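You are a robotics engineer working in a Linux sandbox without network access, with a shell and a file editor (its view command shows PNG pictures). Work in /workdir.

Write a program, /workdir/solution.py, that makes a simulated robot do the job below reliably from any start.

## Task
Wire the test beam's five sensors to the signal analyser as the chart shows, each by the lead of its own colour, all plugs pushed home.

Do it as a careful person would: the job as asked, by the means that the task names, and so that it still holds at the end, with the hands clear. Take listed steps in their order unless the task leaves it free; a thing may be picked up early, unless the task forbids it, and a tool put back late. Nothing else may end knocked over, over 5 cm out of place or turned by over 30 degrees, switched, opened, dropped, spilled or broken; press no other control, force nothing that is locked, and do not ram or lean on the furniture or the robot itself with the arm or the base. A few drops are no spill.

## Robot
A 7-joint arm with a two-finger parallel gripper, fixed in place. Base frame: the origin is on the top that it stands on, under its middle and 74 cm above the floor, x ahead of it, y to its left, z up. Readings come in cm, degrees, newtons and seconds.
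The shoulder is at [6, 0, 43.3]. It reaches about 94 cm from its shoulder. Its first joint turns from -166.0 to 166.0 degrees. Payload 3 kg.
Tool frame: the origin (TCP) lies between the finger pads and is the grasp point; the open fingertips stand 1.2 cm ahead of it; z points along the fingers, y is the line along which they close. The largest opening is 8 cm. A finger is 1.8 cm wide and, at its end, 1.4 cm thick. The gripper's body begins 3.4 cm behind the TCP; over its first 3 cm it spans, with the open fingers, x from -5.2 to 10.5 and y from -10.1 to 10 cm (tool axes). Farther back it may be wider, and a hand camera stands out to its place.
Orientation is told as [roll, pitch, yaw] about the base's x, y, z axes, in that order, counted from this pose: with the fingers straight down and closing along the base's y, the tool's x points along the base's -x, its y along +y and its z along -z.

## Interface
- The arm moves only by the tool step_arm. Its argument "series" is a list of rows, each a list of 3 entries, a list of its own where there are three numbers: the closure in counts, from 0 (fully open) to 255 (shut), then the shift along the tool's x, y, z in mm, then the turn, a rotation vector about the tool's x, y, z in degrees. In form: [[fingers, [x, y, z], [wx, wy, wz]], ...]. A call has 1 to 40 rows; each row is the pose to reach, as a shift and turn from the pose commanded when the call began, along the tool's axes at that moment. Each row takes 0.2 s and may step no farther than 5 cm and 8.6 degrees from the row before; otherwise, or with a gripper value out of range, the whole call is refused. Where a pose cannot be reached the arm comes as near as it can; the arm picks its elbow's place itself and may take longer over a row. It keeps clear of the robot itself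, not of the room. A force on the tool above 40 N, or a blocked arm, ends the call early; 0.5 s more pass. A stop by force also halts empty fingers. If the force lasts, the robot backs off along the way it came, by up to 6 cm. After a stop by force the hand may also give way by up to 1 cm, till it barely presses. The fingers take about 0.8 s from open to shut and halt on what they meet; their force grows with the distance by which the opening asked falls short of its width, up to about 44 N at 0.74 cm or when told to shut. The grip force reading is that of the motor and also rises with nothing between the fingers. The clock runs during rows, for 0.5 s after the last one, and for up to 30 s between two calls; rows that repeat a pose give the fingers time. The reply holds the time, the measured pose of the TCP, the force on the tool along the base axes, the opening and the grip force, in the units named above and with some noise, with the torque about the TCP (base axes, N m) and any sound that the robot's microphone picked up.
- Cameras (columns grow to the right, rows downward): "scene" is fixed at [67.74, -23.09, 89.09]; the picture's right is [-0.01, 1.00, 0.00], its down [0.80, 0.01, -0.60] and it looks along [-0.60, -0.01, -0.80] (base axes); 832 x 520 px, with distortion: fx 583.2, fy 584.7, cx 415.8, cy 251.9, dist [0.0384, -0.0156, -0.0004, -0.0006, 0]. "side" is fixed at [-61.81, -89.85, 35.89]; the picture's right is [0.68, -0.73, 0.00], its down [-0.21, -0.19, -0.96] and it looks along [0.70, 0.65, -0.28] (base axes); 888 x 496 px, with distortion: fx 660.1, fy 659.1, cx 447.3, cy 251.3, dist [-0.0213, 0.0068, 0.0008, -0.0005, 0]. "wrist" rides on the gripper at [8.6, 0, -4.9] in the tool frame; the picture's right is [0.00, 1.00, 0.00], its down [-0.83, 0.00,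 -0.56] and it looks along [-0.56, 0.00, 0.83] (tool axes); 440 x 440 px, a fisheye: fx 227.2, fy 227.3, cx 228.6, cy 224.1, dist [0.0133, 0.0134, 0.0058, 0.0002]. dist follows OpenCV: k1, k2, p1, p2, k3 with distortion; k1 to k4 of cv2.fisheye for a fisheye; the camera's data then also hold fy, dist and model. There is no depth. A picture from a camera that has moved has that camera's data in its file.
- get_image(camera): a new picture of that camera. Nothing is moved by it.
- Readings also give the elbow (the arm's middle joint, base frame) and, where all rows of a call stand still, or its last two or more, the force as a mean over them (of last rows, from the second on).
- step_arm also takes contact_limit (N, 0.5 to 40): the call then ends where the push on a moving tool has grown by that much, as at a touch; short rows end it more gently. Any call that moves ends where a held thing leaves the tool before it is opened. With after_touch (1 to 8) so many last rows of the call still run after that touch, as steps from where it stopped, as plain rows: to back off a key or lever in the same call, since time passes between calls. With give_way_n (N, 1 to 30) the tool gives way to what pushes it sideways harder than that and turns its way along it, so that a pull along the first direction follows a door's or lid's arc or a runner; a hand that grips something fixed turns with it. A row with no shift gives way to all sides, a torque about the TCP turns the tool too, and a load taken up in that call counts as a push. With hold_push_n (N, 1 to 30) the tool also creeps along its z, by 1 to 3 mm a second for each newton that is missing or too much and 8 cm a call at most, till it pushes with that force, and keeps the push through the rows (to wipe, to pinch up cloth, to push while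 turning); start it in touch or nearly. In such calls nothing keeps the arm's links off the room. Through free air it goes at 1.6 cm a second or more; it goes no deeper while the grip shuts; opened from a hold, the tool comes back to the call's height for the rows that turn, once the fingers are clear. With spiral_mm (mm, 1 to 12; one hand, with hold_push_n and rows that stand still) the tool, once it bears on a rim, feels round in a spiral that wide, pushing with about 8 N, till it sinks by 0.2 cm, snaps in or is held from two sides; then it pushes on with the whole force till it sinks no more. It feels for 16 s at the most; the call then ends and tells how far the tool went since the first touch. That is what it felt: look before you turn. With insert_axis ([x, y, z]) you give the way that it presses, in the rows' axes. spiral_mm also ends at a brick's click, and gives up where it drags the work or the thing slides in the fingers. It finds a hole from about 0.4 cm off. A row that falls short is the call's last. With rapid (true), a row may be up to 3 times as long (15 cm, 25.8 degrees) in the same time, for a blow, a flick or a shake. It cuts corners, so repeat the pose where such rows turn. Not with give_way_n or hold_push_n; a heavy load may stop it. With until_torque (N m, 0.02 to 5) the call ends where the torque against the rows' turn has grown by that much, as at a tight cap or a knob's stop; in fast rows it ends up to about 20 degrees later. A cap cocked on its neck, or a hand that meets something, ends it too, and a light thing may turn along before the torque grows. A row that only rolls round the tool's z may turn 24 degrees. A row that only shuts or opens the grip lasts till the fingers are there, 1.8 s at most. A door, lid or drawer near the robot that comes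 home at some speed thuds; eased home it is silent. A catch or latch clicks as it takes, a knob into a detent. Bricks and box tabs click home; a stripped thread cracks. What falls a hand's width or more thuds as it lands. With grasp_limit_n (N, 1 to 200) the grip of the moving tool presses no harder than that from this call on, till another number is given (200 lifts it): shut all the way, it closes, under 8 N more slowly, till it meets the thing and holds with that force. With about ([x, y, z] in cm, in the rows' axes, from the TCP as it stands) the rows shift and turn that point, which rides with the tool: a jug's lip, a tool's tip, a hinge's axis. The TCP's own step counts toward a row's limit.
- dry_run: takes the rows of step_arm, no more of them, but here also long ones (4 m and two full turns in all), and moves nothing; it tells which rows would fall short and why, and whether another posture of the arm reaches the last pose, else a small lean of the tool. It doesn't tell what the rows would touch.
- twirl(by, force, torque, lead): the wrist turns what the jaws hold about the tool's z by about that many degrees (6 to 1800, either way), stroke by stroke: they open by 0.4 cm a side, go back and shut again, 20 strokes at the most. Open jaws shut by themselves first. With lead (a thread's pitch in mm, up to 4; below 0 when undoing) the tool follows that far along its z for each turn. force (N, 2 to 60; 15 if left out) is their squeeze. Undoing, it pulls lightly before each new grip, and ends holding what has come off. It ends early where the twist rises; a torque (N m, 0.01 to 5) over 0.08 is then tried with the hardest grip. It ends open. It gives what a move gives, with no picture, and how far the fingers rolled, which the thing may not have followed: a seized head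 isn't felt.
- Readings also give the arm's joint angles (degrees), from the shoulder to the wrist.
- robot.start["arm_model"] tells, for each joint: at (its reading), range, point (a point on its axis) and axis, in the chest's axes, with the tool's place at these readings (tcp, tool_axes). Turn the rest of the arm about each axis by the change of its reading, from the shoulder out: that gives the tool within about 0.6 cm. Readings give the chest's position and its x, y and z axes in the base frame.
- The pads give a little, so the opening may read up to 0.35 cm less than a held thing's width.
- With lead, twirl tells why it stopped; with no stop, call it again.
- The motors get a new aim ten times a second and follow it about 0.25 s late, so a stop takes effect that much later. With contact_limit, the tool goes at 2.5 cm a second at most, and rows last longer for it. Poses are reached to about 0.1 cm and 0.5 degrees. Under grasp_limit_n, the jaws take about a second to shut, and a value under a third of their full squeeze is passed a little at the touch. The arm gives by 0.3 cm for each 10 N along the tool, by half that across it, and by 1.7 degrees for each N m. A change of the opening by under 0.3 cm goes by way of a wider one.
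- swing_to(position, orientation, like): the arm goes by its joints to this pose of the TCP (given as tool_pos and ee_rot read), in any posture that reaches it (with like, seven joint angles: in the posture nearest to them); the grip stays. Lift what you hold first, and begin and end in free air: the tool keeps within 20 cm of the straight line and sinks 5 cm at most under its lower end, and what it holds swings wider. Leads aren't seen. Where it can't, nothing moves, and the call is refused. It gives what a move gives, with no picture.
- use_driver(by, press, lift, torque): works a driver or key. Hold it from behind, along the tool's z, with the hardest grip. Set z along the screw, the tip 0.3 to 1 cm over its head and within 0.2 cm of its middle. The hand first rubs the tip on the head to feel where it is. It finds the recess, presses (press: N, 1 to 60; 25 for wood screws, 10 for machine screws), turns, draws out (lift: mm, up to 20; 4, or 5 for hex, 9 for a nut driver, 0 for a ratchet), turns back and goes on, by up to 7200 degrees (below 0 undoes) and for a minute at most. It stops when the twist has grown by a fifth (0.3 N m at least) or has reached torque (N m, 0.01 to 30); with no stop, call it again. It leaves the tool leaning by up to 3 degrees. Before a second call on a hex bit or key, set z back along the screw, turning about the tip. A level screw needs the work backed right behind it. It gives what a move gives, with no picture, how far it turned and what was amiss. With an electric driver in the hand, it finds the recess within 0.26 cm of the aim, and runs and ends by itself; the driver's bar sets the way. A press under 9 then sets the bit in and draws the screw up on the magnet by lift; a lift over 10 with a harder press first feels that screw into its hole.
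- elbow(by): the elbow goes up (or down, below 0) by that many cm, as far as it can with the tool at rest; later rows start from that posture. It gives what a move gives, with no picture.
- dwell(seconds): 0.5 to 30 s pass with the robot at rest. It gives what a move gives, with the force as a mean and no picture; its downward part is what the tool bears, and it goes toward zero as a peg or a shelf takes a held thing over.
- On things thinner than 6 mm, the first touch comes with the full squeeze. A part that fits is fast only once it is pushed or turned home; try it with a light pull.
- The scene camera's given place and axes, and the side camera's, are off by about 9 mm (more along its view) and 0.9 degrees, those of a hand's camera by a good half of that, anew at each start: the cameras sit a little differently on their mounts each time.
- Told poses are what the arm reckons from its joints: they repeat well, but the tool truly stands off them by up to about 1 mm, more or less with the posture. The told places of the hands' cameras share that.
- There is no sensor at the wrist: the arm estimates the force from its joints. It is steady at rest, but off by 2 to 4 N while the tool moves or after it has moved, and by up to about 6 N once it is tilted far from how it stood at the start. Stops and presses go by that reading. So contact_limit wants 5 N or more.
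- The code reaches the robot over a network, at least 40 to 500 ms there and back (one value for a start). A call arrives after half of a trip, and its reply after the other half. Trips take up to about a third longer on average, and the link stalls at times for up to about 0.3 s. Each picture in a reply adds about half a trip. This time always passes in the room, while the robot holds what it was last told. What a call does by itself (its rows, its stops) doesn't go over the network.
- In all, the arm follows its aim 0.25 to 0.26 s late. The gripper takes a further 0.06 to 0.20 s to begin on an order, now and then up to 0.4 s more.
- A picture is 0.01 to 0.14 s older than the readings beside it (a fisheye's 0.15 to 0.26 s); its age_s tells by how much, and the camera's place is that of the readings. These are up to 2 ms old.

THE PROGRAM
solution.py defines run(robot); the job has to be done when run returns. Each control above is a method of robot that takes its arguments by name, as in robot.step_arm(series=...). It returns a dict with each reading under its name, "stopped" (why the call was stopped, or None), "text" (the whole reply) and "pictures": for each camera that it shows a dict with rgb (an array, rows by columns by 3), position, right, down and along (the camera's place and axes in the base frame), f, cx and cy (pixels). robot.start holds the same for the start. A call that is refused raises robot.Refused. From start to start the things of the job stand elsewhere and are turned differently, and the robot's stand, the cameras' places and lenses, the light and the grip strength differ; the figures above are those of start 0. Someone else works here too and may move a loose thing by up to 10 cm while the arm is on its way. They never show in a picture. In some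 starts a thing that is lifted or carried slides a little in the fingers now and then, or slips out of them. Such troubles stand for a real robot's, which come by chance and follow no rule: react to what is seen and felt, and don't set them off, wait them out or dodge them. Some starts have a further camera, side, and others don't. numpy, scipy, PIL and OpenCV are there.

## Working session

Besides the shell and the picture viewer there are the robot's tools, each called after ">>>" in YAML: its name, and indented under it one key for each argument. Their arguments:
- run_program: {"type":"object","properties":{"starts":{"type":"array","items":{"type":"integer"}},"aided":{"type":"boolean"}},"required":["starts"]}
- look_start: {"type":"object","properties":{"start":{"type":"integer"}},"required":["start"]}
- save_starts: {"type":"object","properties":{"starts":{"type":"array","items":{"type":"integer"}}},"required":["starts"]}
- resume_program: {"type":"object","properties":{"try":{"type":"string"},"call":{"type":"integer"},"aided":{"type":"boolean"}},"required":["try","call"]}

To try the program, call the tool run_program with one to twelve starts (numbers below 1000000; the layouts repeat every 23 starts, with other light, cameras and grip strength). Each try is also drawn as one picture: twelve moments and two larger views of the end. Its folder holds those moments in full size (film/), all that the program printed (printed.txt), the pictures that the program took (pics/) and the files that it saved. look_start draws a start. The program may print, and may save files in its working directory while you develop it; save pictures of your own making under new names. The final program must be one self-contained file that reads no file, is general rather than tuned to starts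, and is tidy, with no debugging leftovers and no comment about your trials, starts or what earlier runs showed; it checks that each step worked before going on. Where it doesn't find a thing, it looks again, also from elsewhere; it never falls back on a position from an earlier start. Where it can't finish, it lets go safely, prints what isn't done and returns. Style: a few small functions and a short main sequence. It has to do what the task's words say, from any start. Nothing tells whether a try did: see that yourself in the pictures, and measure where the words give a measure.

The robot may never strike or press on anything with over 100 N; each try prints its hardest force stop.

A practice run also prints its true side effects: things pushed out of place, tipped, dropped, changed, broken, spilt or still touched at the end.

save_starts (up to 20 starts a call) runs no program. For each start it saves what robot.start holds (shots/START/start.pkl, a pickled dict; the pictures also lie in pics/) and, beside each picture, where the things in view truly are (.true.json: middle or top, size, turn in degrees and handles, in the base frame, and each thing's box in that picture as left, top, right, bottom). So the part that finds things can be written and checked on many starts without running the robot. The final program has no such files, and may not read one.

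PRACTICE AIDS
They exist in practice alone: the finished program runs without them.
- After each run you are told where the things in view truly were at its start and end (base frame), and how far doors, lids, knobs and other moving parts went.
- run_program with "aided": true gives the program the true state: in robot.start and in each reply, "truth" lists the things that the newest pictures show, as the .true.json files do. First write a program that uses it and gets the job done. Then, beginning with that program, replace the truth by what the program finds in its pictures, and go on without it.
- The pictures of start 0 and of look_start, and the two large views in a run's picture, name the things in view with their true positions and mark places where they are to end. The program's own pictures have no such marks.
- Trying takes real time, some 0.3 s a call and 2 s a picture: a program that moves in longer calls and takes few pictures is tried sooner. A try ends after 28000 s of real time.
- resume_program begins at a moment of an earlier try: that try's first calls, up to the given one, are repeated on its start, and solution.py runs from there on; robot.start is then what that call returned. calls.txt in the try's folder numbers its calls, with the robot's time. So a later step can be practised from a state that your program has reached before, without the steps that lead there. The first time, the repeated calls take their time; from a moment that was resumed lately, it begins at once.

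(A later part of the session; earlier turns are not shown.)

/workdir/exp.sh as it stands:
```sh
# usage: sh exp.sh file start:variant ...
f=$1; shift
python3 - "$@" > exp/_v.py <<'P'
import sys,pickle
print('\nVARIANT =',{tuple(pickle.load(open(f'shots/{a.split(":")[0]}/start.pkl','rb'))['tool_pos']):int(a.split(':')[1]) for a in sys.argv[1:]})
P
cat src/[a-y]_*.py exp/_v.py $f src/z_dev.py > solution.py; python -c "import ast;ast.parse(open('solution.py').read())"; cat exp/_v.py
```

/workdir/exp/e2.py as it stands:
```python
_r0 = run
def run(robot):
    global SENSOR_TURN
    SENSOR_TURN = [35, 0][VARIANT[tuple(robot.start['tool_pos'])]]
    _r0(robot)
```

```bash
cd /workdir && cat src/e_arm.py src/f_room.py src/g_bench.py src/z_dev.py
```

```text
# ---------------------------------------------------------------- the arm

HOME = hand_pose([14, -41, 22], 180, 20)
# The joints at home, with the elbow on the side from which the wrist can follow all the ways below
HOME_JOINTS = [-119, 8, 44, 147, -40, 40, -42]


def unwound(pose, last_joint=-70):
    """The pose with its azimuth counted through the range of the last joint."""
    return np.r_[pose[:3], wrap(pose[3], azimuth_of(pose) + 180 - last_joint), pose[4:]]


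def winding(pose):
    """The hand's azimuth, counted from the way the arm points."""
    return unwound(pose)[3] - azimuth_of(pose)


class Arm:
    def __init__(self, robot):
        self.robot, self.reply, self.closure = robot, robot.start, 0
        self.mount = np.zeros(6)
        self.sounds = set()

    def call(self, control, **arguments):
        self.reply = control(**arguments)
        self.sounds.update(re.findall(r'\b(?:snap|pop)\b', self.reply['text']))

    def heard(self, sound):
        """Whether there was this sound since it was last asked for."""
        heard = sound in self.sounds
        self.sounds.discard(sound)
        return heard

    @property
    def place(self):
        return np.array(self.reply['tool_pos'], float)

    @property
    def axes(self):
        return Rotation.from_euler('xyz', self.reply['ee_rot'], degrees=True).as_matrix() @ FINGERS_DOWN

    @property
    def pose(self):
        x, y, z = self.axes.T
        tilt = np.degrees(np.arctan2(x[2], -z[2]))
        return hand_pose(self.place, azimuth_of(y) + 90, tilt, -np.degrees(np.arcsin(y[2])))

    @property
    def width(self):
        return self.reply['width']

    def way(self, poses, step, ease):
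        """Poses a step apart at most on straight ways through the given ones, smoothed over `ease` of them."""
        stages = [unwound(self.pose, self.reply['joint angles'][6])] * ease
        for pose in map(unwound, poses):
            change = pose - stages[-1]
            count = int(np.ceil(max(np.linalg.norm(change[:3]) / step, np.linalg.norm(change[3:]) / 7.5, .1)))
            stages.extend(np.linspace(stages[-1], pose, count + 1)[1:])
        stages += stages[-1:] * (ease + 1)
        return [np.mean(stages[last - ease:last], 0) for last in range(ease + 1, len(stages) + 1)]

    def glide(self, *poses, step=3.5, ease=1, **limits):
        """Goes through the poses, `step` a row; tells whether it got to the last."""
        stages = self.way(poses, step, ease)
        for part in np.array_split(stages, (len(stages) + 39) // 40):
            rows = [[self.closure, (10 * (stage[:3] - self.place) @ self.axes).tolist(),
                     turn_between(self.axes, hand_axes(stage)).tolist()] for stage in part]
            self.call(self.robot.step_arm, series=rows, **limits)
            if self.reply['stopped'] or np.linalg.norm(self.place - part[-1][:3]) > 1.4:
                return False
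        return np.linalg.norm(self.place - poses[-1][:3]) < .6

    def move(self, *poses, **pace):
        if not self.glide(*poses, **pace):
            log('short', poses[-1], self.pose, self.reply['joint angles'], self.reply['text'][-400:])
            raise Trouble(self.reply['stopped'] or 'a pose is out of reach')

    def go_home(self):
        """Brings the hand over the open table, and the arm into its usual posture."""
        if not self.glide(HOME, ease=2) or np.abs(np.subtract(self.reply['joint angles'], HOME_JOINTS)).max() > 15:
            angles = Rotation.from_matrix(hand_axes(HOME) @ FINGERS_DOWN).as_euler('xyz', degrees=True)
            self.call(self.robot.swing_to, position=HOME[:3].tolist(), orientation=angles.tolist(), like=HOME_JOINTS)

    def stand(self, rows, **limits):
        self.call(self.robot.step_arm, series=[[self.closure, [0, 0, 0], [0, 0, 0]]] * rows, **limits)

    def aim_fingers(self, width):
        """The fingers go to this opening during the next move."""
        self.closure = int(np.clip(round(255 * (1 - width / 8)), 0, 255))

    def set_fingers(self, width):
        self.aim_fingers(width)
        self.stand(3)

    def look(self):
        self.call(self.robot.dwell, seconds=.5)
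        return View(self.robot.get_image(camera='wrist')['pictures']['wrist'], self.mount)


# ---------------------------------------------------------------- room for the hand

def hand_points():
    """Points on the hand's skin, in the tool frame: body, cable box, camera and flange."""
    body = [(x, y, z) for y in np.linspace(-10.2, 10.2, 13) for half, z in ((2, -3.4), (2.3, -6), (2.6, -9))
            for x in (-half, 0, half)]
    box = list(product((-5.2, -4), (-1.5, 0, 1.5), (-4.2, -6, -7.8)))
    camera = [(x, y, z) for y in (-1.2, 1.2) for x, z in ((9.4, -4.6), (10.6, -6.3), (7.4, -5.9), (8.6, -7.7), (5, -8))]
    flange = [4.5 * heading(angle) + z * UP for angle in range(0, 360, 30) for z in range(-26, -9, 4)]
    fingers = [(x, side * y, z) for x in (-1, 1) for side in (-1, 1) for y, z in ((3.9, -2.5), (3.2, -.6))]
    return np.array(body + box + camera + flange + fingers, float)


HAND = hand_points()


def box(middle, half, yaw=0., lean=0.):
    return np.array(middle, float), np.array(half, float), turn([0, 0, yaw]) @ turn([0, -lean, 0])


def distance(points, boxes):
    """How far each point is from the nearest box; below 0 inside one."""
    gaps = np.array([np.abs((points - middle) @ axes) - half for middle, half, axes in boxes])
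    return (np.linalg.norm(np.maximum(gaps, 0), axis=2) + np.minimum(gaps.max(2), 0)).min(0)


OWN_STAND = [box([-1.75, 3.4, 8.5], [16.75, 17.1, 1.5]), box([0, 0, 3.5], [9.5, 9.5, 3.5]), box([2, 0, 25], [11, 9, 15])]


def chart_box(pose):
    """The chart with its stand, and 1 cm to spare before it."""
    behind = heading(pose[2], CHART_LEAN - 90)
    middle = chart_points(pose, np.zeros(1), np.array([CHART_LENGTH / 2])).ravel() + 8 * behind
    return box(middle, [CHART_LENGTH / 2, CHART_HALF_WIDTH, 9], pose[2], CHART_LEAN)


def row_boxes(row, half_length, half_width, offset=0.):
    """The thing that carries a row of sockets, and the plugs in them."""
    x, y, _, yaw = row.pose
    middle = np.array([x, y, row.top / 2]) + offset * heading(yaw)
    plugs = [box(row.socket(index) + 2 * UP, [.7, .7, 2], yaw) for index in row.filled]
    return [box(middle, [half_length, half_width, row.top / 2], yaw)] + plugs


def hand_clearance(pose, boxes):
    """The hand's least distance from the boxes; less than that where its body would touch the table."""
    points = pose[:3] + HAND @ hand_axes(pose).T
    return min(distance(points, boxes).min(), 10 * (points[:, 2].min() - .3))


# ---------------------------------------------------------------- what is on the bench

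CHART_VIEWS = [hand_pose([28, -26, 30], 195, -15), hand_pose([28, -16, 31], 185, -15), hand_pose([28, -34, 32], 180, -10)]
ROW_VIEWS = [hand_pose([26, -12, 20], 175, 35), hand_pose([26, -24, 22], 175, 30), hand_pose([28, 0, 22], 180, 35)]
TABLE_VIEWS = [hand_pose([10, -30, 24], 150, 25), hand_pose([22, -56, 22], 180, 15)]


class Bench:
    """The chart, the two rows of sockets and the table, as the hand camera shows them."""

    def __init__(self, arm):
        self.arm = arm
        self.analyser, self.beam = Row(6, 4., 5.2, 1.3), Row(5, 4.8, 5.6, .7)
        self.rows = [self.analyser, self.beam]
        self.chart = self.channels = self.sensors = self.table = self.table_tint = self.held = None
        self.sightings = []

    def view_from(self, pose):
        self.arm.move(pose, ease=2)
        return self.arm.look()

    def boxes(self):
        return (OWN_STAND + [chart_box(self.chart)]
                + row_boxes(self.analyser, 12.5, 6) + row_boxes(self.beam, 15, 3, -2.7))

    def note_sockets(self, view, within=1.9):
        for row in self.rows:
            for index in row.free():
                place = row.spot(view, index, within)
                if place is not None and np.linalg.norm(place - view.place) < 32:
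                    self.sightings.append((view, row, index, view.pixels(place)))
        return calibrate(self.arm.mount, self.rows, self.sightings)

    def find_rows(self):
        for pose in ROW_VIEWS:
            view = self.view_from(pose)
            for row in self.rows:
                if row.pose is None:
                    row.pose = row.find(view, .12)
            if all(row.pose is not None for row in self.rows):
                return self.note_sockets(view)
        raise Trouble('the sockets were not found')

    def read_sensors(self, view):
        tops = [view.sample(level_grid(self.beam.socket(index), .65, 1.3)) for index in range(self.beam.count)]
        tints = np.array([np.median(tint(top), (0, 1)) for top in tops])
        known = np.array(list(TINTS.values())) - TINTS['white']
        _, colours = linear_sum_assignment(np.linalg.norm(tints[:, None] - known, axis=2))
        self.sensors = {list(TINTS)[colour]: index for index, colour in enumerate(colours)}

    def read_chart(self):
        for pose in CHART_VIEWS:
            view = self.view_from(pose)
            self.chart, fit = find_chart(view)
            self.channels = read_chart(view, self.chart) if fit > .5 else None
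            if self.channels:
                return self.note_sockets(view)
        raise Trouble('the chart could not be read')

    def survey(self):
        """Finds the sockets, reads the chart and calibrates the camera on the sockets from several sides."""
        self.arm.go_home()
        self.find_rows()
        analyser, beam = (row.pose[:3] * [1, 1, 0] for row in self.rows)
        view = self.view_from(hand_pose(beam + [4.5, 2, 15], 195, 40))
        self.note_sockets(view)
        self.read_sensors(view)
        self.note_sockets(self.view_from(hand_pose(analyser + [1, -2, 17], 140, 35)))
        self.read_chart()
        self.note_sockets(self.view_from(hand_pose(analyser + [-11, -7, 17], 90, 15)))
        misfit = self.note_sockets(self.view_from(hand_pose(analyser + [-7, -10, 20], 290, -30)))
        log('survey', self.arm.mount, self.analyser.pose, self.beam.pose, self.chart, self.channels, self.sensors, misfit)
        if misfit > 1:
            raise Trouble('the views of the sockets do not agree')

    def inspect(self):
        """Looks at both rows, and strikes off the plugs that have come out."""
        for row in self.rows:
            view = self.view_from(hand_pose(row.pose[:3] * [1, 1, 0] + [5, 0, 24], 180, 35))
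            row.follow(view)
            for index in list(row.filled):
                if row.spot(view, index, .6, EMPTY) is not None:
                    log('OUT', row.count, index)
                    del row.filled[index]

    def ends(self, colour):
        return (self.analyser, self.channels[colour]), (self.beam, self.sensors[colour])

    def seated(self, colour):
        """Whether the lead is in its channel, and whether it is in its sensor."""
        return [index in row.filled for row, index in self.ends(colour)]

    def table_views(self):
        """Views of the table from one place after another, as long as more are asked for."""
        self.arm.go_home()
        self.table = self.arm.look()
        self.table_tint = np.median(tint(self.table.sample(level_grid([3, -45, 0], (12, 22), .5))), (0, 1))
        self.analyser.follow(self.table)
        yield self.table
        yield from map(self.view_from, TABLE_VIEWS)

    def loose_plugs(self, colour):
        """A view that shows plugs of this colour on the table, and their poses with their scores."""
        for view in self.table_views():
            found = PlugFinder(view, colour, self.table_tint).everywhere([6, -44], (20, 36))
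            log('plugs', colour, [np.r_[pose, score] for pose, score in found])
            plugs = [(pose, score) for pose, score in found if score > .68 and view.pixels(np.r_[pose[:2], 0])[1] < 300
                     and distance(np.array([[*pose[:2], 1]]), self.boxes())[0] > 1]
            if plugs:
                return view, plugs
        raise Trouble(f'no loose {colour} plug was found')

    def clutter(self, view, points, but=None):
        """How much of anything but the bare table, and the lead `but`, the view shows at a grid of points."""
        tints = tint(view.sample(points, blur(view.rgb, .7))) - self.table_tint
        return np.max([likeness(tints, colour) for colour in TINTS if colour != but], axis=0)

    def crowding(self, spot, but=None):
        """How much there lies round a place on the table."""
        points = level_grid(np.r_[spot[:2], .4], 6, .25)
        weights = np.exp(-((points[..., :2] - spot[:2]) ** 2).sum(2) / 18)
        return np.average(self.clutter(self.table, points, but), weights=weights)


import pickle, time, traceback
np.set_printoptions(suppress=True, linewidth=250, precision=2, legacy='1.25')
_f = open('log.txt', 'w'); _T = time.time(); _S = {'t': 0, 'pics': [], 'n': 0, 'tag': ''}
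def log(*a):
    a = [round(float(x), 2) if isinstance(x, (float, np.floating)) else x for x in a]
    print(f"[{_S['t']:.0f} c{_S['n']} p{len(_S['pics'])}]", *a, file=_f, flush=True)
    if a[0] == '===': _S['tag'] = f'{a[1]} {a[2]}'
class _Robot:
    def __init__(s, r): s.r = r; s.start = r.start; s.Refused = r.Refused; s.last = r.start; s.calls = open('moves.txt', 'w')
    def __getattr__(s, name):
        def call(**kw):
            _S['n'] += 1
            if _S['t'] > LIMIT: raise SystemError('time limit')
            r = getattr(s.r, name)(**kw)
            _S['t'] = r.get('t', _S['t'])
            if name == 'get_image':
                p = dict(r['pictures'][kw['camera']]); p.update(cam=kw['camera'], truth=r.get('truth'), tag=f"{len(_S['pics'])} {_S['tag']}", width=s.last['width'], tool=(s.last['tool_pos'], s.last['ee_rot']), t=_S['t'])
                _S['pics'].append(p)
            else:
                s.last = r
                extra = [l for l in r['text'].split('\n') if 'heard' in l]
                print(_S['n'], name, {k: v for k, v in kw.items() if k not in ('series', 'like', 'orientation', 'position')} or '', r['t'], r['tool_pos'], r['ee_rot'], r['force'], r['width'], [round(q) for q in r['joint angles']], r['stopped'] or '', extra or '', file=s.calls, flush=True)
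                if r['stopped'] and 'contact_limit' not in kw or extra and 'snap' not in extra[0]: log('NOTE', name, r['stopped'], extra)
            return r
        return call
def snap(bench, tag):
    keep = _S['tag']; _S['tag'] = keep + ' ' + tag
    r = bench.arm.robot.get_image(camera='scene') if tag in SNAPS else None
    _S['tag'] = keep
    if r and r.get('truth'): log(tag, bench.arm.pose, [(t['centre'], t.get('tilt'), t.get('top_z')) for t in r['truth'] if t['name'].startswith(keep.split()[0])])
SNAPS = ('after', 'end', 'above', 'low', 'stuck'); LIMIT = 1000
_run = run
def run(robot):
    try: _run(_Robot(robot))
    except Exception: log('CRASH', traceback.format_exc())
    finally:
        pickle.dump(_S['pics'], open('log.pkl', 'wb')); log('real', time.time() - _T)
```

```bash
cd /workdir && cat src/h_job.py
```

```text
# ---------------------------------------------------------------- picking a plug up

TILT = 45
OPENING = 2.1
GRIP_POINT = -.65
SAFE_HEIGHT = 18
# Ways to grip a lying plug, as (yaw, tilt, roll). A slanted grasp is fit for plugging in; the others only move it.
SLANTED = [(yaw, TILT, 0) for yaw in (0, 10, -10, 20, -20)]
UPRIGHT = [(flip + yaw, tilt, roll) for roll, yaw, tilt, flip in
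           product((0, 10, -10), (0, 20, -20, 40, -40, 60, -60), (0, 20, -20), (0, 180))]


def opening(yaw):
    return OPENING + 2.6 * abs(np.sin(np.radians(yaw)))


def grasp_pose(plug, yaw=0, tilt=TILT, roll=0):
    """The hand round the body of a plug (x, y, azimuth) that lies on the table, fingertips on the table."""
    pose = hand_pose(np.r_[plug[:2], 0] + GRIP_POINT * heading(plug[2]), plug[2] + yaw, tilt, roll)
    fingertips = np.array(list(product((-1, 1), (-1, 1), [1]))) * [.9, opening(yaw) / 2 + 1.2, 1.2]
    height = .04 - (fingertips @ hand_axes(pose).T)[:, 2].min()
    sideways = (height - PLUG_RADIUS) * np.tan(np.radians(roll)) * heading(pose[3] - 90)
    return shifted(pose, height * UP + sideways - .21 * tilt / TILT * heading(pose[3]))


def over(grasp):
    return shifted(grasp, 5.5 * UP - 3.5 * grasp[4] / TILT * heading(grasp[3]))


def at_height(pose, height):
    return np.r_[pose[:2], height, pose[3:]]


def grasp_room(grasp, boxes):
    if not 100 < winding(grasp) < 335:
        return -1
    return min(hand_clearance(pose, boxes) for pose in (grasp, shifted(grasp, 2 * UP), over(grasp)))


def finger_room(bench, view, plug, style):
    """The sideways shift of a grasp that keeps the fingertips off other things, and how much is still under them."""
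    grasp = grasp_pose(plug, *style)
    ahead, side = heading(grasp[3]), heading(grasp[3] - 90)
    along, across = grid(np.arange(-.8, 1.25, .1), np.arange(-4.5, 4.51, .05)).transpose(2, 0, 1)
    points = np.r_[grasp[:2], .5] + along[..., None] * ahead + across[..., None] * side
    foreign = np.abs((points[..., :2] - plug[:2]) @ heading(plug[2] + 90)[:2]) > PLUG_RADIUS + .25
    clutter = (bench.clutter(view, points) * foreign).mean(0)
    shifts = np.arange(-.3, .31, .05)
    under = np.array([clutter[abs(abs(across[0] - shift) - opening(style[0]) / 2 - .75) < .8].mean()
                      for shift in shifts])
    best = np.argmin(under + .1 * abs(shifts))
    return shifts[best] * side, under[best]


def twin_on_left(plug, plugs):
    """Held by such a plug, a lead hangs with a twist that can make its other end land on its pin."""
    return any(.5 < (other[:2] - plug[:2]) @ heading(plug[2] + 90)[:2] < 7 for other, _ in plugs)


def fitting_style(plug, styles, boxes, room=.8):
    return next((style for style in styles if grasp_room(grasp_pose(plug, *style), boxes) > room), None)


def grasp_options(bench, view, plugs):
    """(plug, style) for those of the plugs that the hand can get at, the best first."""
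    options = []
    for plug, score in plugs:
        style = fitting_style(plug, SLANTED + UPRIGHT, bench.boxes())
        if style:
            cost = (10 * finger_room(bench, view, plug, style)[1] + 30 * max(.76 - score, 0)
                    + (abs(style[0]) / 10 if style in SLANTED else 5) + 2.5 * twin_on_left(plug, plugs))
            options.append((cost, plug, style))
    log('options', options)
    return [option[1:] for option in sorted(options, key=lambda option: option[0])]


def come_over(arm, pose):
    arm.move(at_height(pose, max(min(arm.place[2], SAFE_HEIGHT), pose[2])), pose, ease=3)


def set_down(arm, pose):
    """Lowers the fingertips till they touch; gives how far above the pose they stopped."""
    arm.move(shifted(pose, 1.8 * UP), ease=3)
    arm.glide(shifted(pose, -.2 * UP), step=.12, contact_limit=7)
    height = arm.place[2] - pose[2]
    arm.glide(shifted(arm.pose, .05 * UP))
    log('down', height)
    return height


def flatten(bench, plug, style):
    """Presses the cable down just behind a plug, since a stiff lead can prop its plug up on the pin."""
    arm, press = bench.arm, shifted(grasp_pose(plug, *style), .45 * UP - 3.5 * heading(plug[2]))
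    if hand_clearance(press, bench.boxes()) > .8:
        arm.aim_fingers(0)
        arm.move(at_height(press, SAFE_HEIGHT), shifted(press, 7 * UP + 2 * heading(plug[2])), ease=3)
        arm.glide(shifted(press, 1.2 * UP), step=.5, contact_limit=9)
        arm.glide(press, step=.15, contact_limit=7)
        log('flattened', arm.place - press[:3])
        arm.move(shifted(arm.pose, 4 * UP))


def rake(bench, view, colour, plug):
    """Pushes the cable of a plug that the fingers cannot get round aside, so that the plug comes to lie freer."""
    arm, boxes, strokes = bench.arm, bench.boxes(), []
    places = PlugFinder(view, colour, bench.table_tint).cable(plug, 16)[3:]
    for (far, place), side in product(enumerate(places), (90, -90)):
        way = heading(place[2] + side)
        tips, goal = np.r_[place[:2], .3] - 2.1 * way, plug + 5 * way
        cost = (5 * bench.clutter(view, level_grid(tips, 1.2, .2)).mean() + 2 * bench.crowding(goal) + far / 60
                + (goal[0] < -8) + (distance(np.array([[*goal[:2], 1]]), boxes)[0] < 7))
        for facing in (0, 180, 90, -90):
            start = hand_pose(tips + .94 * UP, place[2] + side + facing, 0)
            if min(grasp_room(start, boxes), grasp_room(shifted(start, 7 * way), boxes)) > .8:
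                strokes.append((cost, start, 7 * way))
    if strokes:
        cost, start, stroke = min(strokes, key=lambda stroke: stroke[0])
        log('rake', plug, start, stroke, cost)
        arm.aim_fingers(0)
        come_over(arm, over(start))
        set_down(arm, start)
        arm.glide(shifted(arm.pose, stroke), step=.5, contact_limit=12)
        arm.move(over(arm.pose))


def pick_up(bench, colour, plug, style):
    """Takes a close look at the plug and lifts it; gives how far it lies from the TCP, or None if it is hemmed in."""
    arm, watch = bench.arm, over(grasp_pose(plug, *style))
    arm.aim_fingers(opening(style[0]))
    come_over(arm, watch)
    view = arm.look()
    plug, score = PlugFinder(view, colour, bench.table_tint).near(plug, 1.6)
    style = fitting_style(plug, SLANTED * (style in SLANTED) + [style], bench.boxes(), .4)
    log('close', plug, score, style)
    if score < .68 or not style or abs(wrap(plug[2] + style[0] - watch[3])) > 35:
        raise Trouble(f'the {colour} plug is not where it was')
    shift, under = finger_room(bench, view, plug, style)
    grasp = shifted(grasp_pose(plug, *style), shift)
    log('under', shift, under)
    arm.aim_fingers(opening(style[0]))
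    if under > .3 or (height := set_down(arm, grasp)) > .9:
        arm.move(over(grasp))
        return None
    arm.set_fingers(0)
    log('gripped', height, arm.width)
    bench.held = style, max(height, 0)
    arm.move(over(grasp))
    if style not in SLANTED or height > .45 or not 1.15 < arm.width < 1.4:
        raise Trouble(f'the {colour} plug is not held well')
    return PLUG_RADIUS - grasp[2] - height - .05


def take_plug(bench, colour, failures):
    """Picks a loose plug of the lead up; gives how far it lies from the TCP."""
    view, plugs = bench.loose_plugs(colour)
    options = grasp_options(bench, view, plugs)
    plug, style = options[failures // 2 % len(options)] if options else (plugs[0][0], None)
    if style and (failures or any(bench.seated(colour))):
        flatten(bench, plug, style)
    drop = pick_up(bench, colour, plug, style) if style else None
    if drop is None:
        rake(bench, view, colour, plug)
        raise Trouble(f'the {colour} plug was hemmed in')
    return drop


def free_spot(bench, colour):
    """A clear place (x, y, azimuth) for a plug whose lead runs from there to its channel with little slack."""
    socket, boxes = bench.analyser.socket(bench.channels[colour]), bench.boxes()

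    def cost(spot):
        return (100 * bench.crowding(spot, colour) + .5 * max(2 - spot[0], 0) + max(-57 - spot[1], 0)
                + abs(spot[2] - 220) / 15 + abs(np.linalg.norm(spot[:2] - socket[:2]) - 32) / 8
                + 10 * (grasp_room(grasp_pose(spot), boxes) < 3))

    return min((np.r_[(socket + reach * heading(azimuth))[:2], azimuth]
                for reach, azimuth in product(range(26, 37, 2), range(195, 246, 5))), key=cost)


def lay_down(bench, colour):
    """Puts the plug that the hand holds on a clear place."""
    arm, (style, height), spot = bench.arm, bench.held, free_spot(bench, colour)
    grasp = shifted(grasp_pose(spot, *style), height * UP)
    arm.move(at_height(shifted(grasp, -6 * heading(spot[2])), SAFE_HEIGHT), shifted(grasp, 3 * UP), ease=3)
    arm.glide(grasp, step=.2, contact_limit=7)
    arm.set_fingers(arm.width + 1.2)
    arm.move(over(grasp))


# ---------------------------------------------------------------- carrying it

HANGING_HEIGHT = 52
# How a hanging lead is laid down: how far its upper end is past the place for the lower one, its height, the tilt
LANDING = [(-7, 48, -15), (-4, 43, -15), (5, 40, -20), (12, 35, -30)]
# The way round a lead's first plug: the place as counted from its socket, the azimuth, the tilt
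ROUND = [([-11, -22, 16], 240, 25), ([7, -18, 18], 245, 20), ([9, -4, 18], 255, 10), ([7, 9, 18], 290, -25)]
# That way goes on till it is this far from the first plug, which draws the slack out
SNUG = 33


def outward_at(place, tilt=TILT - 90):
    """The hand at a place, turned as far outwards as the last joint allows."""
    return hand_pose(place, min(azimuth_of(place) + 372, 345), tilt)


def lay_out(bench, colour, above):
    """Lifts the lead clear, turns the hand round, and lays the far end on a clear place on the way to a socket."""
    arm, spot = bench.arm, free_spot(bench, colour)
    log('spot', spot)
    start = unwound(arm.pose)
    middle = np.clip(start[:2] - 14 * heading(start[3])[:2], [-4, -60], [10, -33])
    arm.move(hand_pose([*middle, HANGING_HEIGHT], min(start[3], 280), min(start[4], 20)), step=2.5, ease=6)
    ways = [outward_at(np.r_[spot[:2], height] - past * heading(spot[2]), tilt) for past, height, tilt in LANDING]
    ways = [shifted(pose, 3.5 * heading(pose[3])) for pose in ways]
    arm.move(at_height(ways[0], HANGING_HEIGHT - 2), step=2, ease=6)
    arm.move(*ways[1:], step=1.5, ease=4)
    arm.move(at_height(shifted(above, 4 * heading(spot[2])), 24), above, step=2, ease=4)


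def clear_of(boxes, pose):
    """The pose, drawn towards the robot as far as the chart asks for."""
    drawn = (shifted(pose, [-back, 0, 0]) for back in range(9))
    return next((pose for pose in drawn if hand_clearance(pose, boxes) > .5), pose)


def way_round(bench, colour):
    first = bench.analyser.socket(bench.channels[colour]) * [1, 1, 0]
    return [clear_of(bench.boxes(), hand_pose(first + place, azimuth, tilt)) for place, azimuth, tilt in ROUND]


def lead_round(bench, colour, above):
    """Takes the second plug round the first one, so that the slack comes to lie on the side away from the robot."""
    arm, far = bench.arm, bench.analyser.socket(bench.channels[colour])[1] + SNUG
    beyond = [hand_pose([above[0] + 5, far, above[2]], 350, TILT - 90)] if far > above[1] + 1 else []
    last = [clear_of(bench.boxes(), pose) for pose in beyond + [shifted(above, [6, 0, 0])]]
    arm.move(at_height(arm.pose, 11), *way_round(bench, colour), *last, above, step=2.5, ease=3)


def come_back(arm):
    """Brings the hand up and, from the rows of sockets, back over the open table."""
    pose = arm.pose
    if pose[0] > 15 and pose[4] < -30:
        arm.move(at_height(pose, max(pose[2], 26)), outward_at([21, min(pose[1], -24), 27]),
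                 outward_at([14, -41, 26]), ease=3)
    elif pose[2] < SAFE_HEIGHT - 2:
        arm.move(at_height(pose, SAFE_HEIGHT))


# ---------------------------------------------------------------- plugging it in

PIN_AHEAD = 2.3 - GRIP_POINT + .21
PIN_DEPTH = .95
SENSOR_TURN = 0


def plugging_pose(socket, azimuth, drop):
    """The hand with the tip of the pin on a socket; the plug's axis is `drop` from the TCP."""
    return hand_pose(socket + PIN_AHEAD * UP - drop * heading(azimuth), azimuth, TILT - 90)


def waiting_pose(bench, row, index, drop):
    """The hand high over a socket: square to the row, unless the chart or other plugs would be in its way."""
    boxes = bench.boxes()

    def merit(azimuth):
        pose = shifted(plugging_pose(row.socket(index), azimuth, drop), -PIN_DEPTH * UP)
        return (min(hand_clearance(pose, boxes), .5) - abs(azimuth - wanted) / 100
                - max(wrap(azimuth - azimuth_of(pose)) - 45, 0) / 10)

    square = row.pose[3] + 90
    wanted = square + SENSOR_TURN * (row is bench.beam)
    azimuth = max(square + np.arange(-35, 36, 5), key=merit)
    log('azimuth', azimuth - square, merit(azimuth))
    return shifted(plugging_pose(row.socket(index), azimuth, drop), 8.5 * UP - 1.5 * heading(azimuth))


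def aim(bench, row, index, drop):
    """Looks down at the socket; gives the pose in which the pin touches it."""
    arm = bench.arm
    view = arm.look()
    if row.follow(view):
        arm.move(waiting_pose(bench, row, index, drop), ease=3)
        view = arm.look()
    socket = row.spot(view, index, .6, EMPTY)
    log('socket', row.socket(index), None if socket is None else socket - row.socket(index), arm.width)
    snap(bench, 'above')
    return plugging_pose(row.socket(index) if socket is None else socket, arm.pose[3], drop)


def sweep(arm, touch, way):
    """Wipes the pin across the socket, to move a cable that lies on it."""
    skim = shifted(touch, .22 * UP)
    arm.glide(shifted(skim, 2 * UP - 2 * way), shifted(skim, -2 * way), step=.4, contact_limit=8)
    arm.glide(shifted(skim, 2.2 * way), skim, step=.4, contact_limit=8)


def push_home(arm, touch):
    """Pushes the pin down, and feels round for the hole where it lands on the rim; tells whether it snapped in."""
    arm.heard('snap')
    arm.glide(shifted(touch, -(PIN_DEPTH + 1) * UP), step=.15, contact_limit=17)
    log('pushed', arm.place - touch[:3], arm.reply['force'], 'snap' in arm.sounds)
    if 'snap' not in arm.sounds and abs(arm.place[2] - touch[2] + .15) < .25:
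        arm.glide(shifted(arm.pose, .2 * UP), contact_limit=15)
        arm.stand(2, hold_push_n=16, spiral_mm=5, insert_axis=(-UP @ arm.axes).tolist())
        log('spiral', arm.place - touch[:3], 'snap' in arm.sounds)
    return arm.heard('snap')


def beside(seat):
    """The hand drawn back from a plug that stands in its socket."""
    return shifted(seat, 4.5 * UP + 2.8 * heading(seat[3]))


def plug_in(bench, row, index, drop):
    """Pushes the plug that is held over the socket home, and lets go."""
    arm, touch = bench.arm, aim(bench, row, index, drop)
    if arm.width < 1 or 'pop' in arm.sounds:
        raise Trouble('a plug was lost on the way')
    arm.move(shifted(touch, 3 * UP), ease=3)
    arm.glide(shifted(touch, 1.2 * UP), step=.4, contact_limit=10)
    for way in (0, 90, 180, 270, None):
        if push_home(arm, touch):
            row.filled[index] = arm.pose - np.r_[row.socket(index), 0, 0, 0], drop
            arm.set_fingers(OPENING + .5)
            return arm.move(beside(arm.pose))
        arm.glide(shifted(arm.pose, 2.5 * UP), step=.3, contact_limit=25)
        snap(bench, 'stuck')
        if way is None or arm.width < 1:
            raise Trouble('a plug did not go into its socket')
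        sweep(arm, touch, heading(way))


def pull_out(bench, row, index):
    """Takes a seated plug as it was held when it went in; gives how far it lies from the TCP."""
    arm, (offset, drop) = bench.arm, row.filled[index]
    seat = shifted(offset, row.socket(index))
    arm.aim_fingers(OPENING + .5)
    arm.go_home()
    arm.move(outward_at([14, -41, 26]), outward_at([21, min(seat[1], -24), 27]), at_height(beside(seat), 26),
             beside(seat), ease=3)
    arm.move(shifted(seat, .1 * UP), step=.4, contact_limit=10)
    arm.set_fingers(0)
    bench.held = SLANTED[0], 0
    arm.glide(shifted(arm.pose, 2.5 * UP), step=.25)
    if arm.heard('pop'):
        del row.filled[index]
    if index in row.filled or arm.width < 1:
        arm.set_fingers(OPENING + .5)
        raise Trouble('a plug could not be taken out again')
    come_back(arm)
    return drop


# ---------------------------------------------------------------- the job

ATTEMPTS = 10


def plug_next_end(bench, colour, failures):
    """Plugs the lead into its channel or, after that, its sensor; begins anew where it cannot go on."""
    (channel, sensor), (in_channel, in_sensor) = bench.ends(colour), bench.seated(colour)
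    if in_sensor or in_channel and failures > 3:
        drop, in_channel = pull_out(bench, *(sensor if in_sensor else channel)), False
    else:
        drop = take_plug(bench, colour, failures)
    carry, socket = (lead_round, sensor) if in_channel else (lay_out, channel)
    carry(bench, colour, waiting_pose(bench, *socket, drop))
    plug_in(bench, *socket, drop)


def free_hand(bench, colour):
    """Lays down whatever the hand still holds, and brings it back over the table."""
    arm = bench.arm
    if arm.closure == 255 and arm.width > .2:
        if bench.seated(colour)[0] and arm.place[0] > 15 and arm.place[2] > 5:
            arm.move(at_height(arm.pose, 19), *way_round(bench, colour)[::-1], step=2.5, ease=3)
        come_back(arm)
        lay_down(bench, colour)
    come_back(arm)


def let_go(arm):
    arm.set_fingers(OPENING + .5)
    arm.glide(at_height(arm.pose, max(arm.place[2], 24)), step=1, contact_limit=20)


def attempt(bench, step, *arguments):
    """Tells whether the step worked."""
    try:
        step(bench, *arguments)
    except (Trouble, bench.arm.robot.Refused) as trouble:
        log('TROUBLE', step.__name__, trouble)
        return False
    return True


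def unwired(bench):
    """The leads that are not in at both ends, from the first channel on, since each is led round the ones before it."""
    return [colour for colour in sorted(bench.channels, key=bench.channels.get) if not all(bench.seated(colour))]


def wire(bench):
    left, failures = dict.fromkeys(bench.channels, ATTEMPTS), dict.fromkeys(bench.channels, 0)
    while colour := next((colour for colour in unwired(bench) if left[colour]), None):
        left[colour] -= 1
        log('===', colour, failures[colour])
        failures[colour] = 0 if attempt(bench, plug_next_end, colour, failures[colour]) else failures[colour] + 1
        if not attempt(bench, free_hand, colour):
            let_go(bench.arm)
        snap(bench, 'after')
        if bench.arm.heard('pop') or not unwired(bench):
            attempt(bench, Bench.inspect)


def run(robot):
    bench = Bench(Arm(robot))
    if attempt(bench, Bench.survey) or attempt(bench, Bench.survey):
        wire(bench)
        print(f'Not wired: {", ".join(unwired(bench))}.' if unwired(bench) else 'All five sensors are wired.')
    else:
        print('Nothing is wired: the sockets or the chart could not be made out.')
    bench.arm.glide(at_height(HOME, 30), ease=2)
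    snap(bench, 'end')
```

```bash
cd /workdir && sed -i 's/\[35, 0\]/[20, 0]/' exp/e2.py && sed -i 's#+ far / 60#+ far / 30#' src/h_job.py && sh exp.sh exp/e2.py 0:0 12:1 2:1 22:0 && cp -r src src_016
```

```text
VARIANT = {(-19.64, -51.32, 30.75): 0, (-17.53, -37.35, 30.05): 1, (14.91, -46.22, 30.52): 1, (18.33, -44.2, 29.36): 0}
```

>>> run_program:
  starts: [0,12,2,22]
  aided: true

```text
start 0: the program ran to its end; ended at 1005 s after 413 calls; force stops 0; side effects: none; picture: runs/016_start0/film.png
truly, at the start (base frame, cm): red lead middle [-7.1, -31.8, 0.3]; red plug middle [-8.8, -18.9, 0.7], turned 180.0 degrees; red plug middle [-4.8, -18.9, 0.7], turned 0.0 degrees; yellow lead middle [9.3, -60.9, 0.3]; yellow plug middle [-3.6, -62.9, 0.7], turned -90.0 degrees; yellow plug middle [-3.6, -58.9, 0.7], turned 90.0 degrees; green lead middle [0.0, -31.9, 0.3]; green plug middle [-2.0, -18.9, 0.7], turned 180.0 degrees; green plug middle [1.9, -18.9, 0.7], turned 0.0 degrees; blue lead middle [11.5, -51.8, 0.3]; blue plug middle [-1.1, -55.0, 0.7], turned -85.0 degrees; blue plug middle [-1.5, -51.0, 0.7], turned 96.0 degrees; white lead middle [7.1, -33.2, 0.3]; white plug middle [5.0, -20.2, 0.7], turned 180.0 degrees; white plug middle [8.9, -20.3, 0.7], turned 0.0 degrees
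truly, at the end (base frame, cm): red lead middle [23.9, -6.1, 7.1]; red plug middle [23.0, -20.2, 6.6], turned 167.0 degrees; red plug middle [22.5, 13.0, 7.0], turned 134.0 degrees; yellow lead middle [23.0, -10.4, 7.8]; yellow plug middle [23.1, -24.2, 6.6], turned 145.0 degrees; yellow plug middle [22.5, 8.1, 6.9], turned 103.0 degrees; green lead middle [25.8, -7.7, 5.0]; green plug middle [22.9, -16.3, 6.5], turned 173.0 degrees; green plug middle [22.4, 3.4, 7.0], turned 97.0 degrees; blue lead middle [11.5, -51.8, 0.3]; blue plug middle [-1.1, -55.0, 0.7], turned -85.0 degrees; blue plug middle [-1.4, -51.1, 0.7], turned 101.0 degrees; white lead middle [12.7, -36.9, 3.0]; white plug middle [23.3, -28.2, 6.5], turned 158.0 degrees; white plug middle [3.5, -51.7, 0.7], turned -101.0 degrees; signal analyser middle [23.2, -26.3, 2.6], turned -89.0 degrees
truly, parts that move: desk lamp switch slides from 0 (shut) to 2 (open) mm: -0 at the start, -0 to -0 on the way, -0 at the end

start 12: the program ran to its end; ended at 1004 s after 410 calls; force stops 1, the hardest at 40 N; side effects: hk blue lead is still touched; picture: runs/016_start12/film.png
truly, at the start (base frame, cm): red lead middle [-7.1, -31.8, 0.3]; red plug middle [-8.8, -18.9, 0.7], turned 180.0 degrees; red plug middle [-4.8, -18.9, 0.7], turned 0.0 degrees; yellow lead middle [9.3, -60.9, 0.3]; yellow plug middle [-3.6, -62.9, 0.7], turned -90.0 degrees; yellow plug middle [-3.6, -58.9, 0.7], turned 90.0 degrees; green lead middle [0.0, -31.9, 0.3]; green plug middle [-2.0, -18.9, 0.7], turned 180.0 degrees; green plug middle [1.9, -18.9, 0.7], turned 0.0 degrees; blue lead middle [11.5, -51.8, 0.3]; blue plug middle [-1.0, -55.1, 0.7], turned -84.0 degrees; blue plug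 middle [-1.5, -51.2, 0.7], turned 96.0 degrees; white lead middle [7.1, -31.8, 0.3]; white plug middle [4.8, -18.9, 0.7], turned 180.0 degrees; white plug middle [8.8, -18.9, 0.7], turned 0.0 degrees
truly, at the end (base frame, cm): red lead middle [22.9, -5.4, 7.7]; red plug middle [22.7, -19.3, 6.5], turned 140.0 degrees; red plug middle [22.5, 13.0, 7.0], turned 74.0 degrees; yellow lead middle [22.3, -10.2, 8.2]; yellow plug middle [22.4, -23.3, 6.5], turned 146.0 degrees; yellow plug middle [22.5, 8.1, 6.9], turned 103.0 degrees; green lead middle [25.0, -8.2, 6.1]; green plug middle [23.0, -15.3, 6.5], turned 168.0 degrees; green plug middle [22.5, 3.4, 6.9], turned 90.0 degrees; blue lead middle [9.9, -50.5, 0.3]; blue plug middle [-1.2, -57.9, 0.7], turned 107.0 degrees; blue plug middle [-1.2, -53.9, 0.7], turned -42.0 degrees; white lead middle [21.6, -31.2, 5.9]; white plug middle [22.1, -27.3, 6.5], turned 173.0 degrees; white plug middle [14.1, -30.5, 1.1], turned 150.0 degrees; signal analyser middle [22.3, -25.3, 2.6], turned -94.0 degrees
truly, parts that move: desk lamp switch slides from 0 (shut) to 2 (open) mm: -0 at the start, -0 to -0 on the way, -0 at the end

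start 2: the program ran to its end; ended at 1003 s after 428 calls; force stops 0; side effects: hk red lead is still touched; hk green lead is still touched; picture: runs/016_start2/film.png
truly, at the start (base frame, cm): red lead middle [-7.2, -32.1, 0.3]; red plug middle [-8.9, -19.2, 0.7], turned 180.0 degrees; red plug middle [-4.9, -19.2, 0.7], turned 0.0 degrees; yellow lead middle [15.2, -61.5, 0.3]; yellow plug middle [2.2, -63.1, 0.7], turned -92.0 degrees; yellow plug middle [2.4, -59.1, 0.7], turned 88.0 degrees; green lead middle [0.0, -31.9, 0.3]; green plug middle [-2.0, -18.9, 0.7], turned 180.0 degrees; green plug middle [1.9, -18.9, 0.7], turned 0.0 degrees; blue lead middle [11.9, -52.9, 0.3]; blue plug middle [-0.9, -55.0, 0.7], turned -89.0 degrees; blue plug middle [-1.0, -51.1, 0.7], turned 91.0 degrees; white lead middle [7.1, -31.8, 0.3]; white plug middle [4.8, -18.9, 0.7], turned 180.0 degrees; white plug middle [8.8, -18.9, 0.7], turned 0.0 degrees; signal analyser middle [22.7, -25.5, 2.6], turned -89.0 degrees
truly, at the end (base frame, cm): red lead middle [16.1, -3.3, 3.3]; red plug middle [5.5, -13.9, 0.7], turned 65.0 degrees; red plug middle [26.4, 4.6, 2.4], turned 169.0 degrees; yellow lead middle [12.0, -20.3, 3.7]; yellow plug middle [22.5, -19.6, 6.5], turned -178.0 degrees; yellow plug middle [-1.4, -33.0, 0.7], turned -46.0 degrees; green lead middle [23.2, 0.4, 5.9]; green plug middle [29.0, -3.5, 1.3], turned -54.0 degrees; green plug middle [22.5, 3.4, 6.9], turned 168.0 degrees; blue lead middle [12.1, -51.4, 0.3]; blue plug middle [-0.9, -54.3, 0.7], turned -93.0 degrees; blue plug middle [0.6, -42.1, 0.7], turned -144.0 degrees; white lead middle [11.8, -33.8, 0.3]; white plug middle [6.9, -22.1, 0.7], turned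 -172.0 degrees; white plug middle [8.9, -21.0, 0.7], turned 38.0 degrees; signal analyser middle [22.7, -25.5, 2.6], turned -89.0 degrees
truly, parts that move: desk lamp switch slides from 0 (shut) to 2 (open) mm: -0 at the start, -0 to -0 on the way, -0 at the end

start 22: the program ran to its end; ended at 914 s after 399 calls; force stops 1, the hardest at 40 N; side effects: none; picture: runs/016_start22/film.png
truly, at the start (base frame, cm): red lead middle [-7.1, -31.8, 0.3]; red plug middle [-8.8, -18.9, 0.7], turned 180.0 degrees; red plug middle [-4.8, -18.9, 0.7], turned 0.0 degrees; yellow lead middle [9.3, -60.9, 0.3]; yellow plug middle [-3.6, -62.9, 0.7], turned -90.0 degrees; yellow plug middle [-3.6, -58.9, 0.7], turned 90.0 degrees; green lead middle [0.0, -31.9, 0.3]; green plug middle [-2.0, -18.9, 0.7], turned 180.0 degrees; green plug middle [1.9, -18.9, 0.7], turned 0.0 degrees; blue lead middle [15.2, -50.6, 0.3]; blue plug middle [3.7, -56.6, 0.7], turned -71.0 degrees; blue plug middle [2.4, -52.9, 0.7], turned 109.0 degrees; white lead middle [7.1, -29.8, 0.3]; white plug middle [5.0, -16.9, 0.7], turned 179.0 degrees; white plug middle [8.9, -17.0, 0.7], turned 0.0 degrees; signal analyser middle [23.3, -24.5, 2.6], turned -89.0 degrees
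truly, at the end (base frame, cm): red lead middle [9.1, -34.0, 0.6]; red plug middle [-0.9, -27.1, 1.3], turned -51.0 degrees; red plug middle [-1.8, -30.2, 0.7], turned -94.0 degrees; yellow lead middle [23.8, -9.7, 7.7]; yellow plug middle [23.3, -22.5, 6.5], turned 177.0 degrees; yellow plug middle [22.5, 8.2, 6.9], turned 113.0 degrees; green lead middle [26.9, -8.7, 5.2]; green plug middle [23.1, -14.5, 6.6], turned -180.0 degrees; green plug middle [22.5, 3.4, 6.9], turned 175.0 degrees; blue lead middle [22.7, -19.3, 8.2]; blue plug middle [23.5, -34.5, 6.5], turned 162.0 degrees; blue plug middle [22.5, -1.4, 6.9], turned 57.0 degrees; white lead middle [26.5, -19.1, 7.1]; white plug middle [22.5, -6.2, 6.9], turned -76.0 degrees; white plug middle [23.3, -26.5, 6.5], turned -175.0 degrees; signal analyser middle [23.3, -24.5, 2.6], turned -89.0 degrees
truly, parts that move: desk lamp switch slides from 0 (shut) to 2 (open) mm: -0 at the start, -0 to -0 on the way, -0 at the end
Not wired: red.
```

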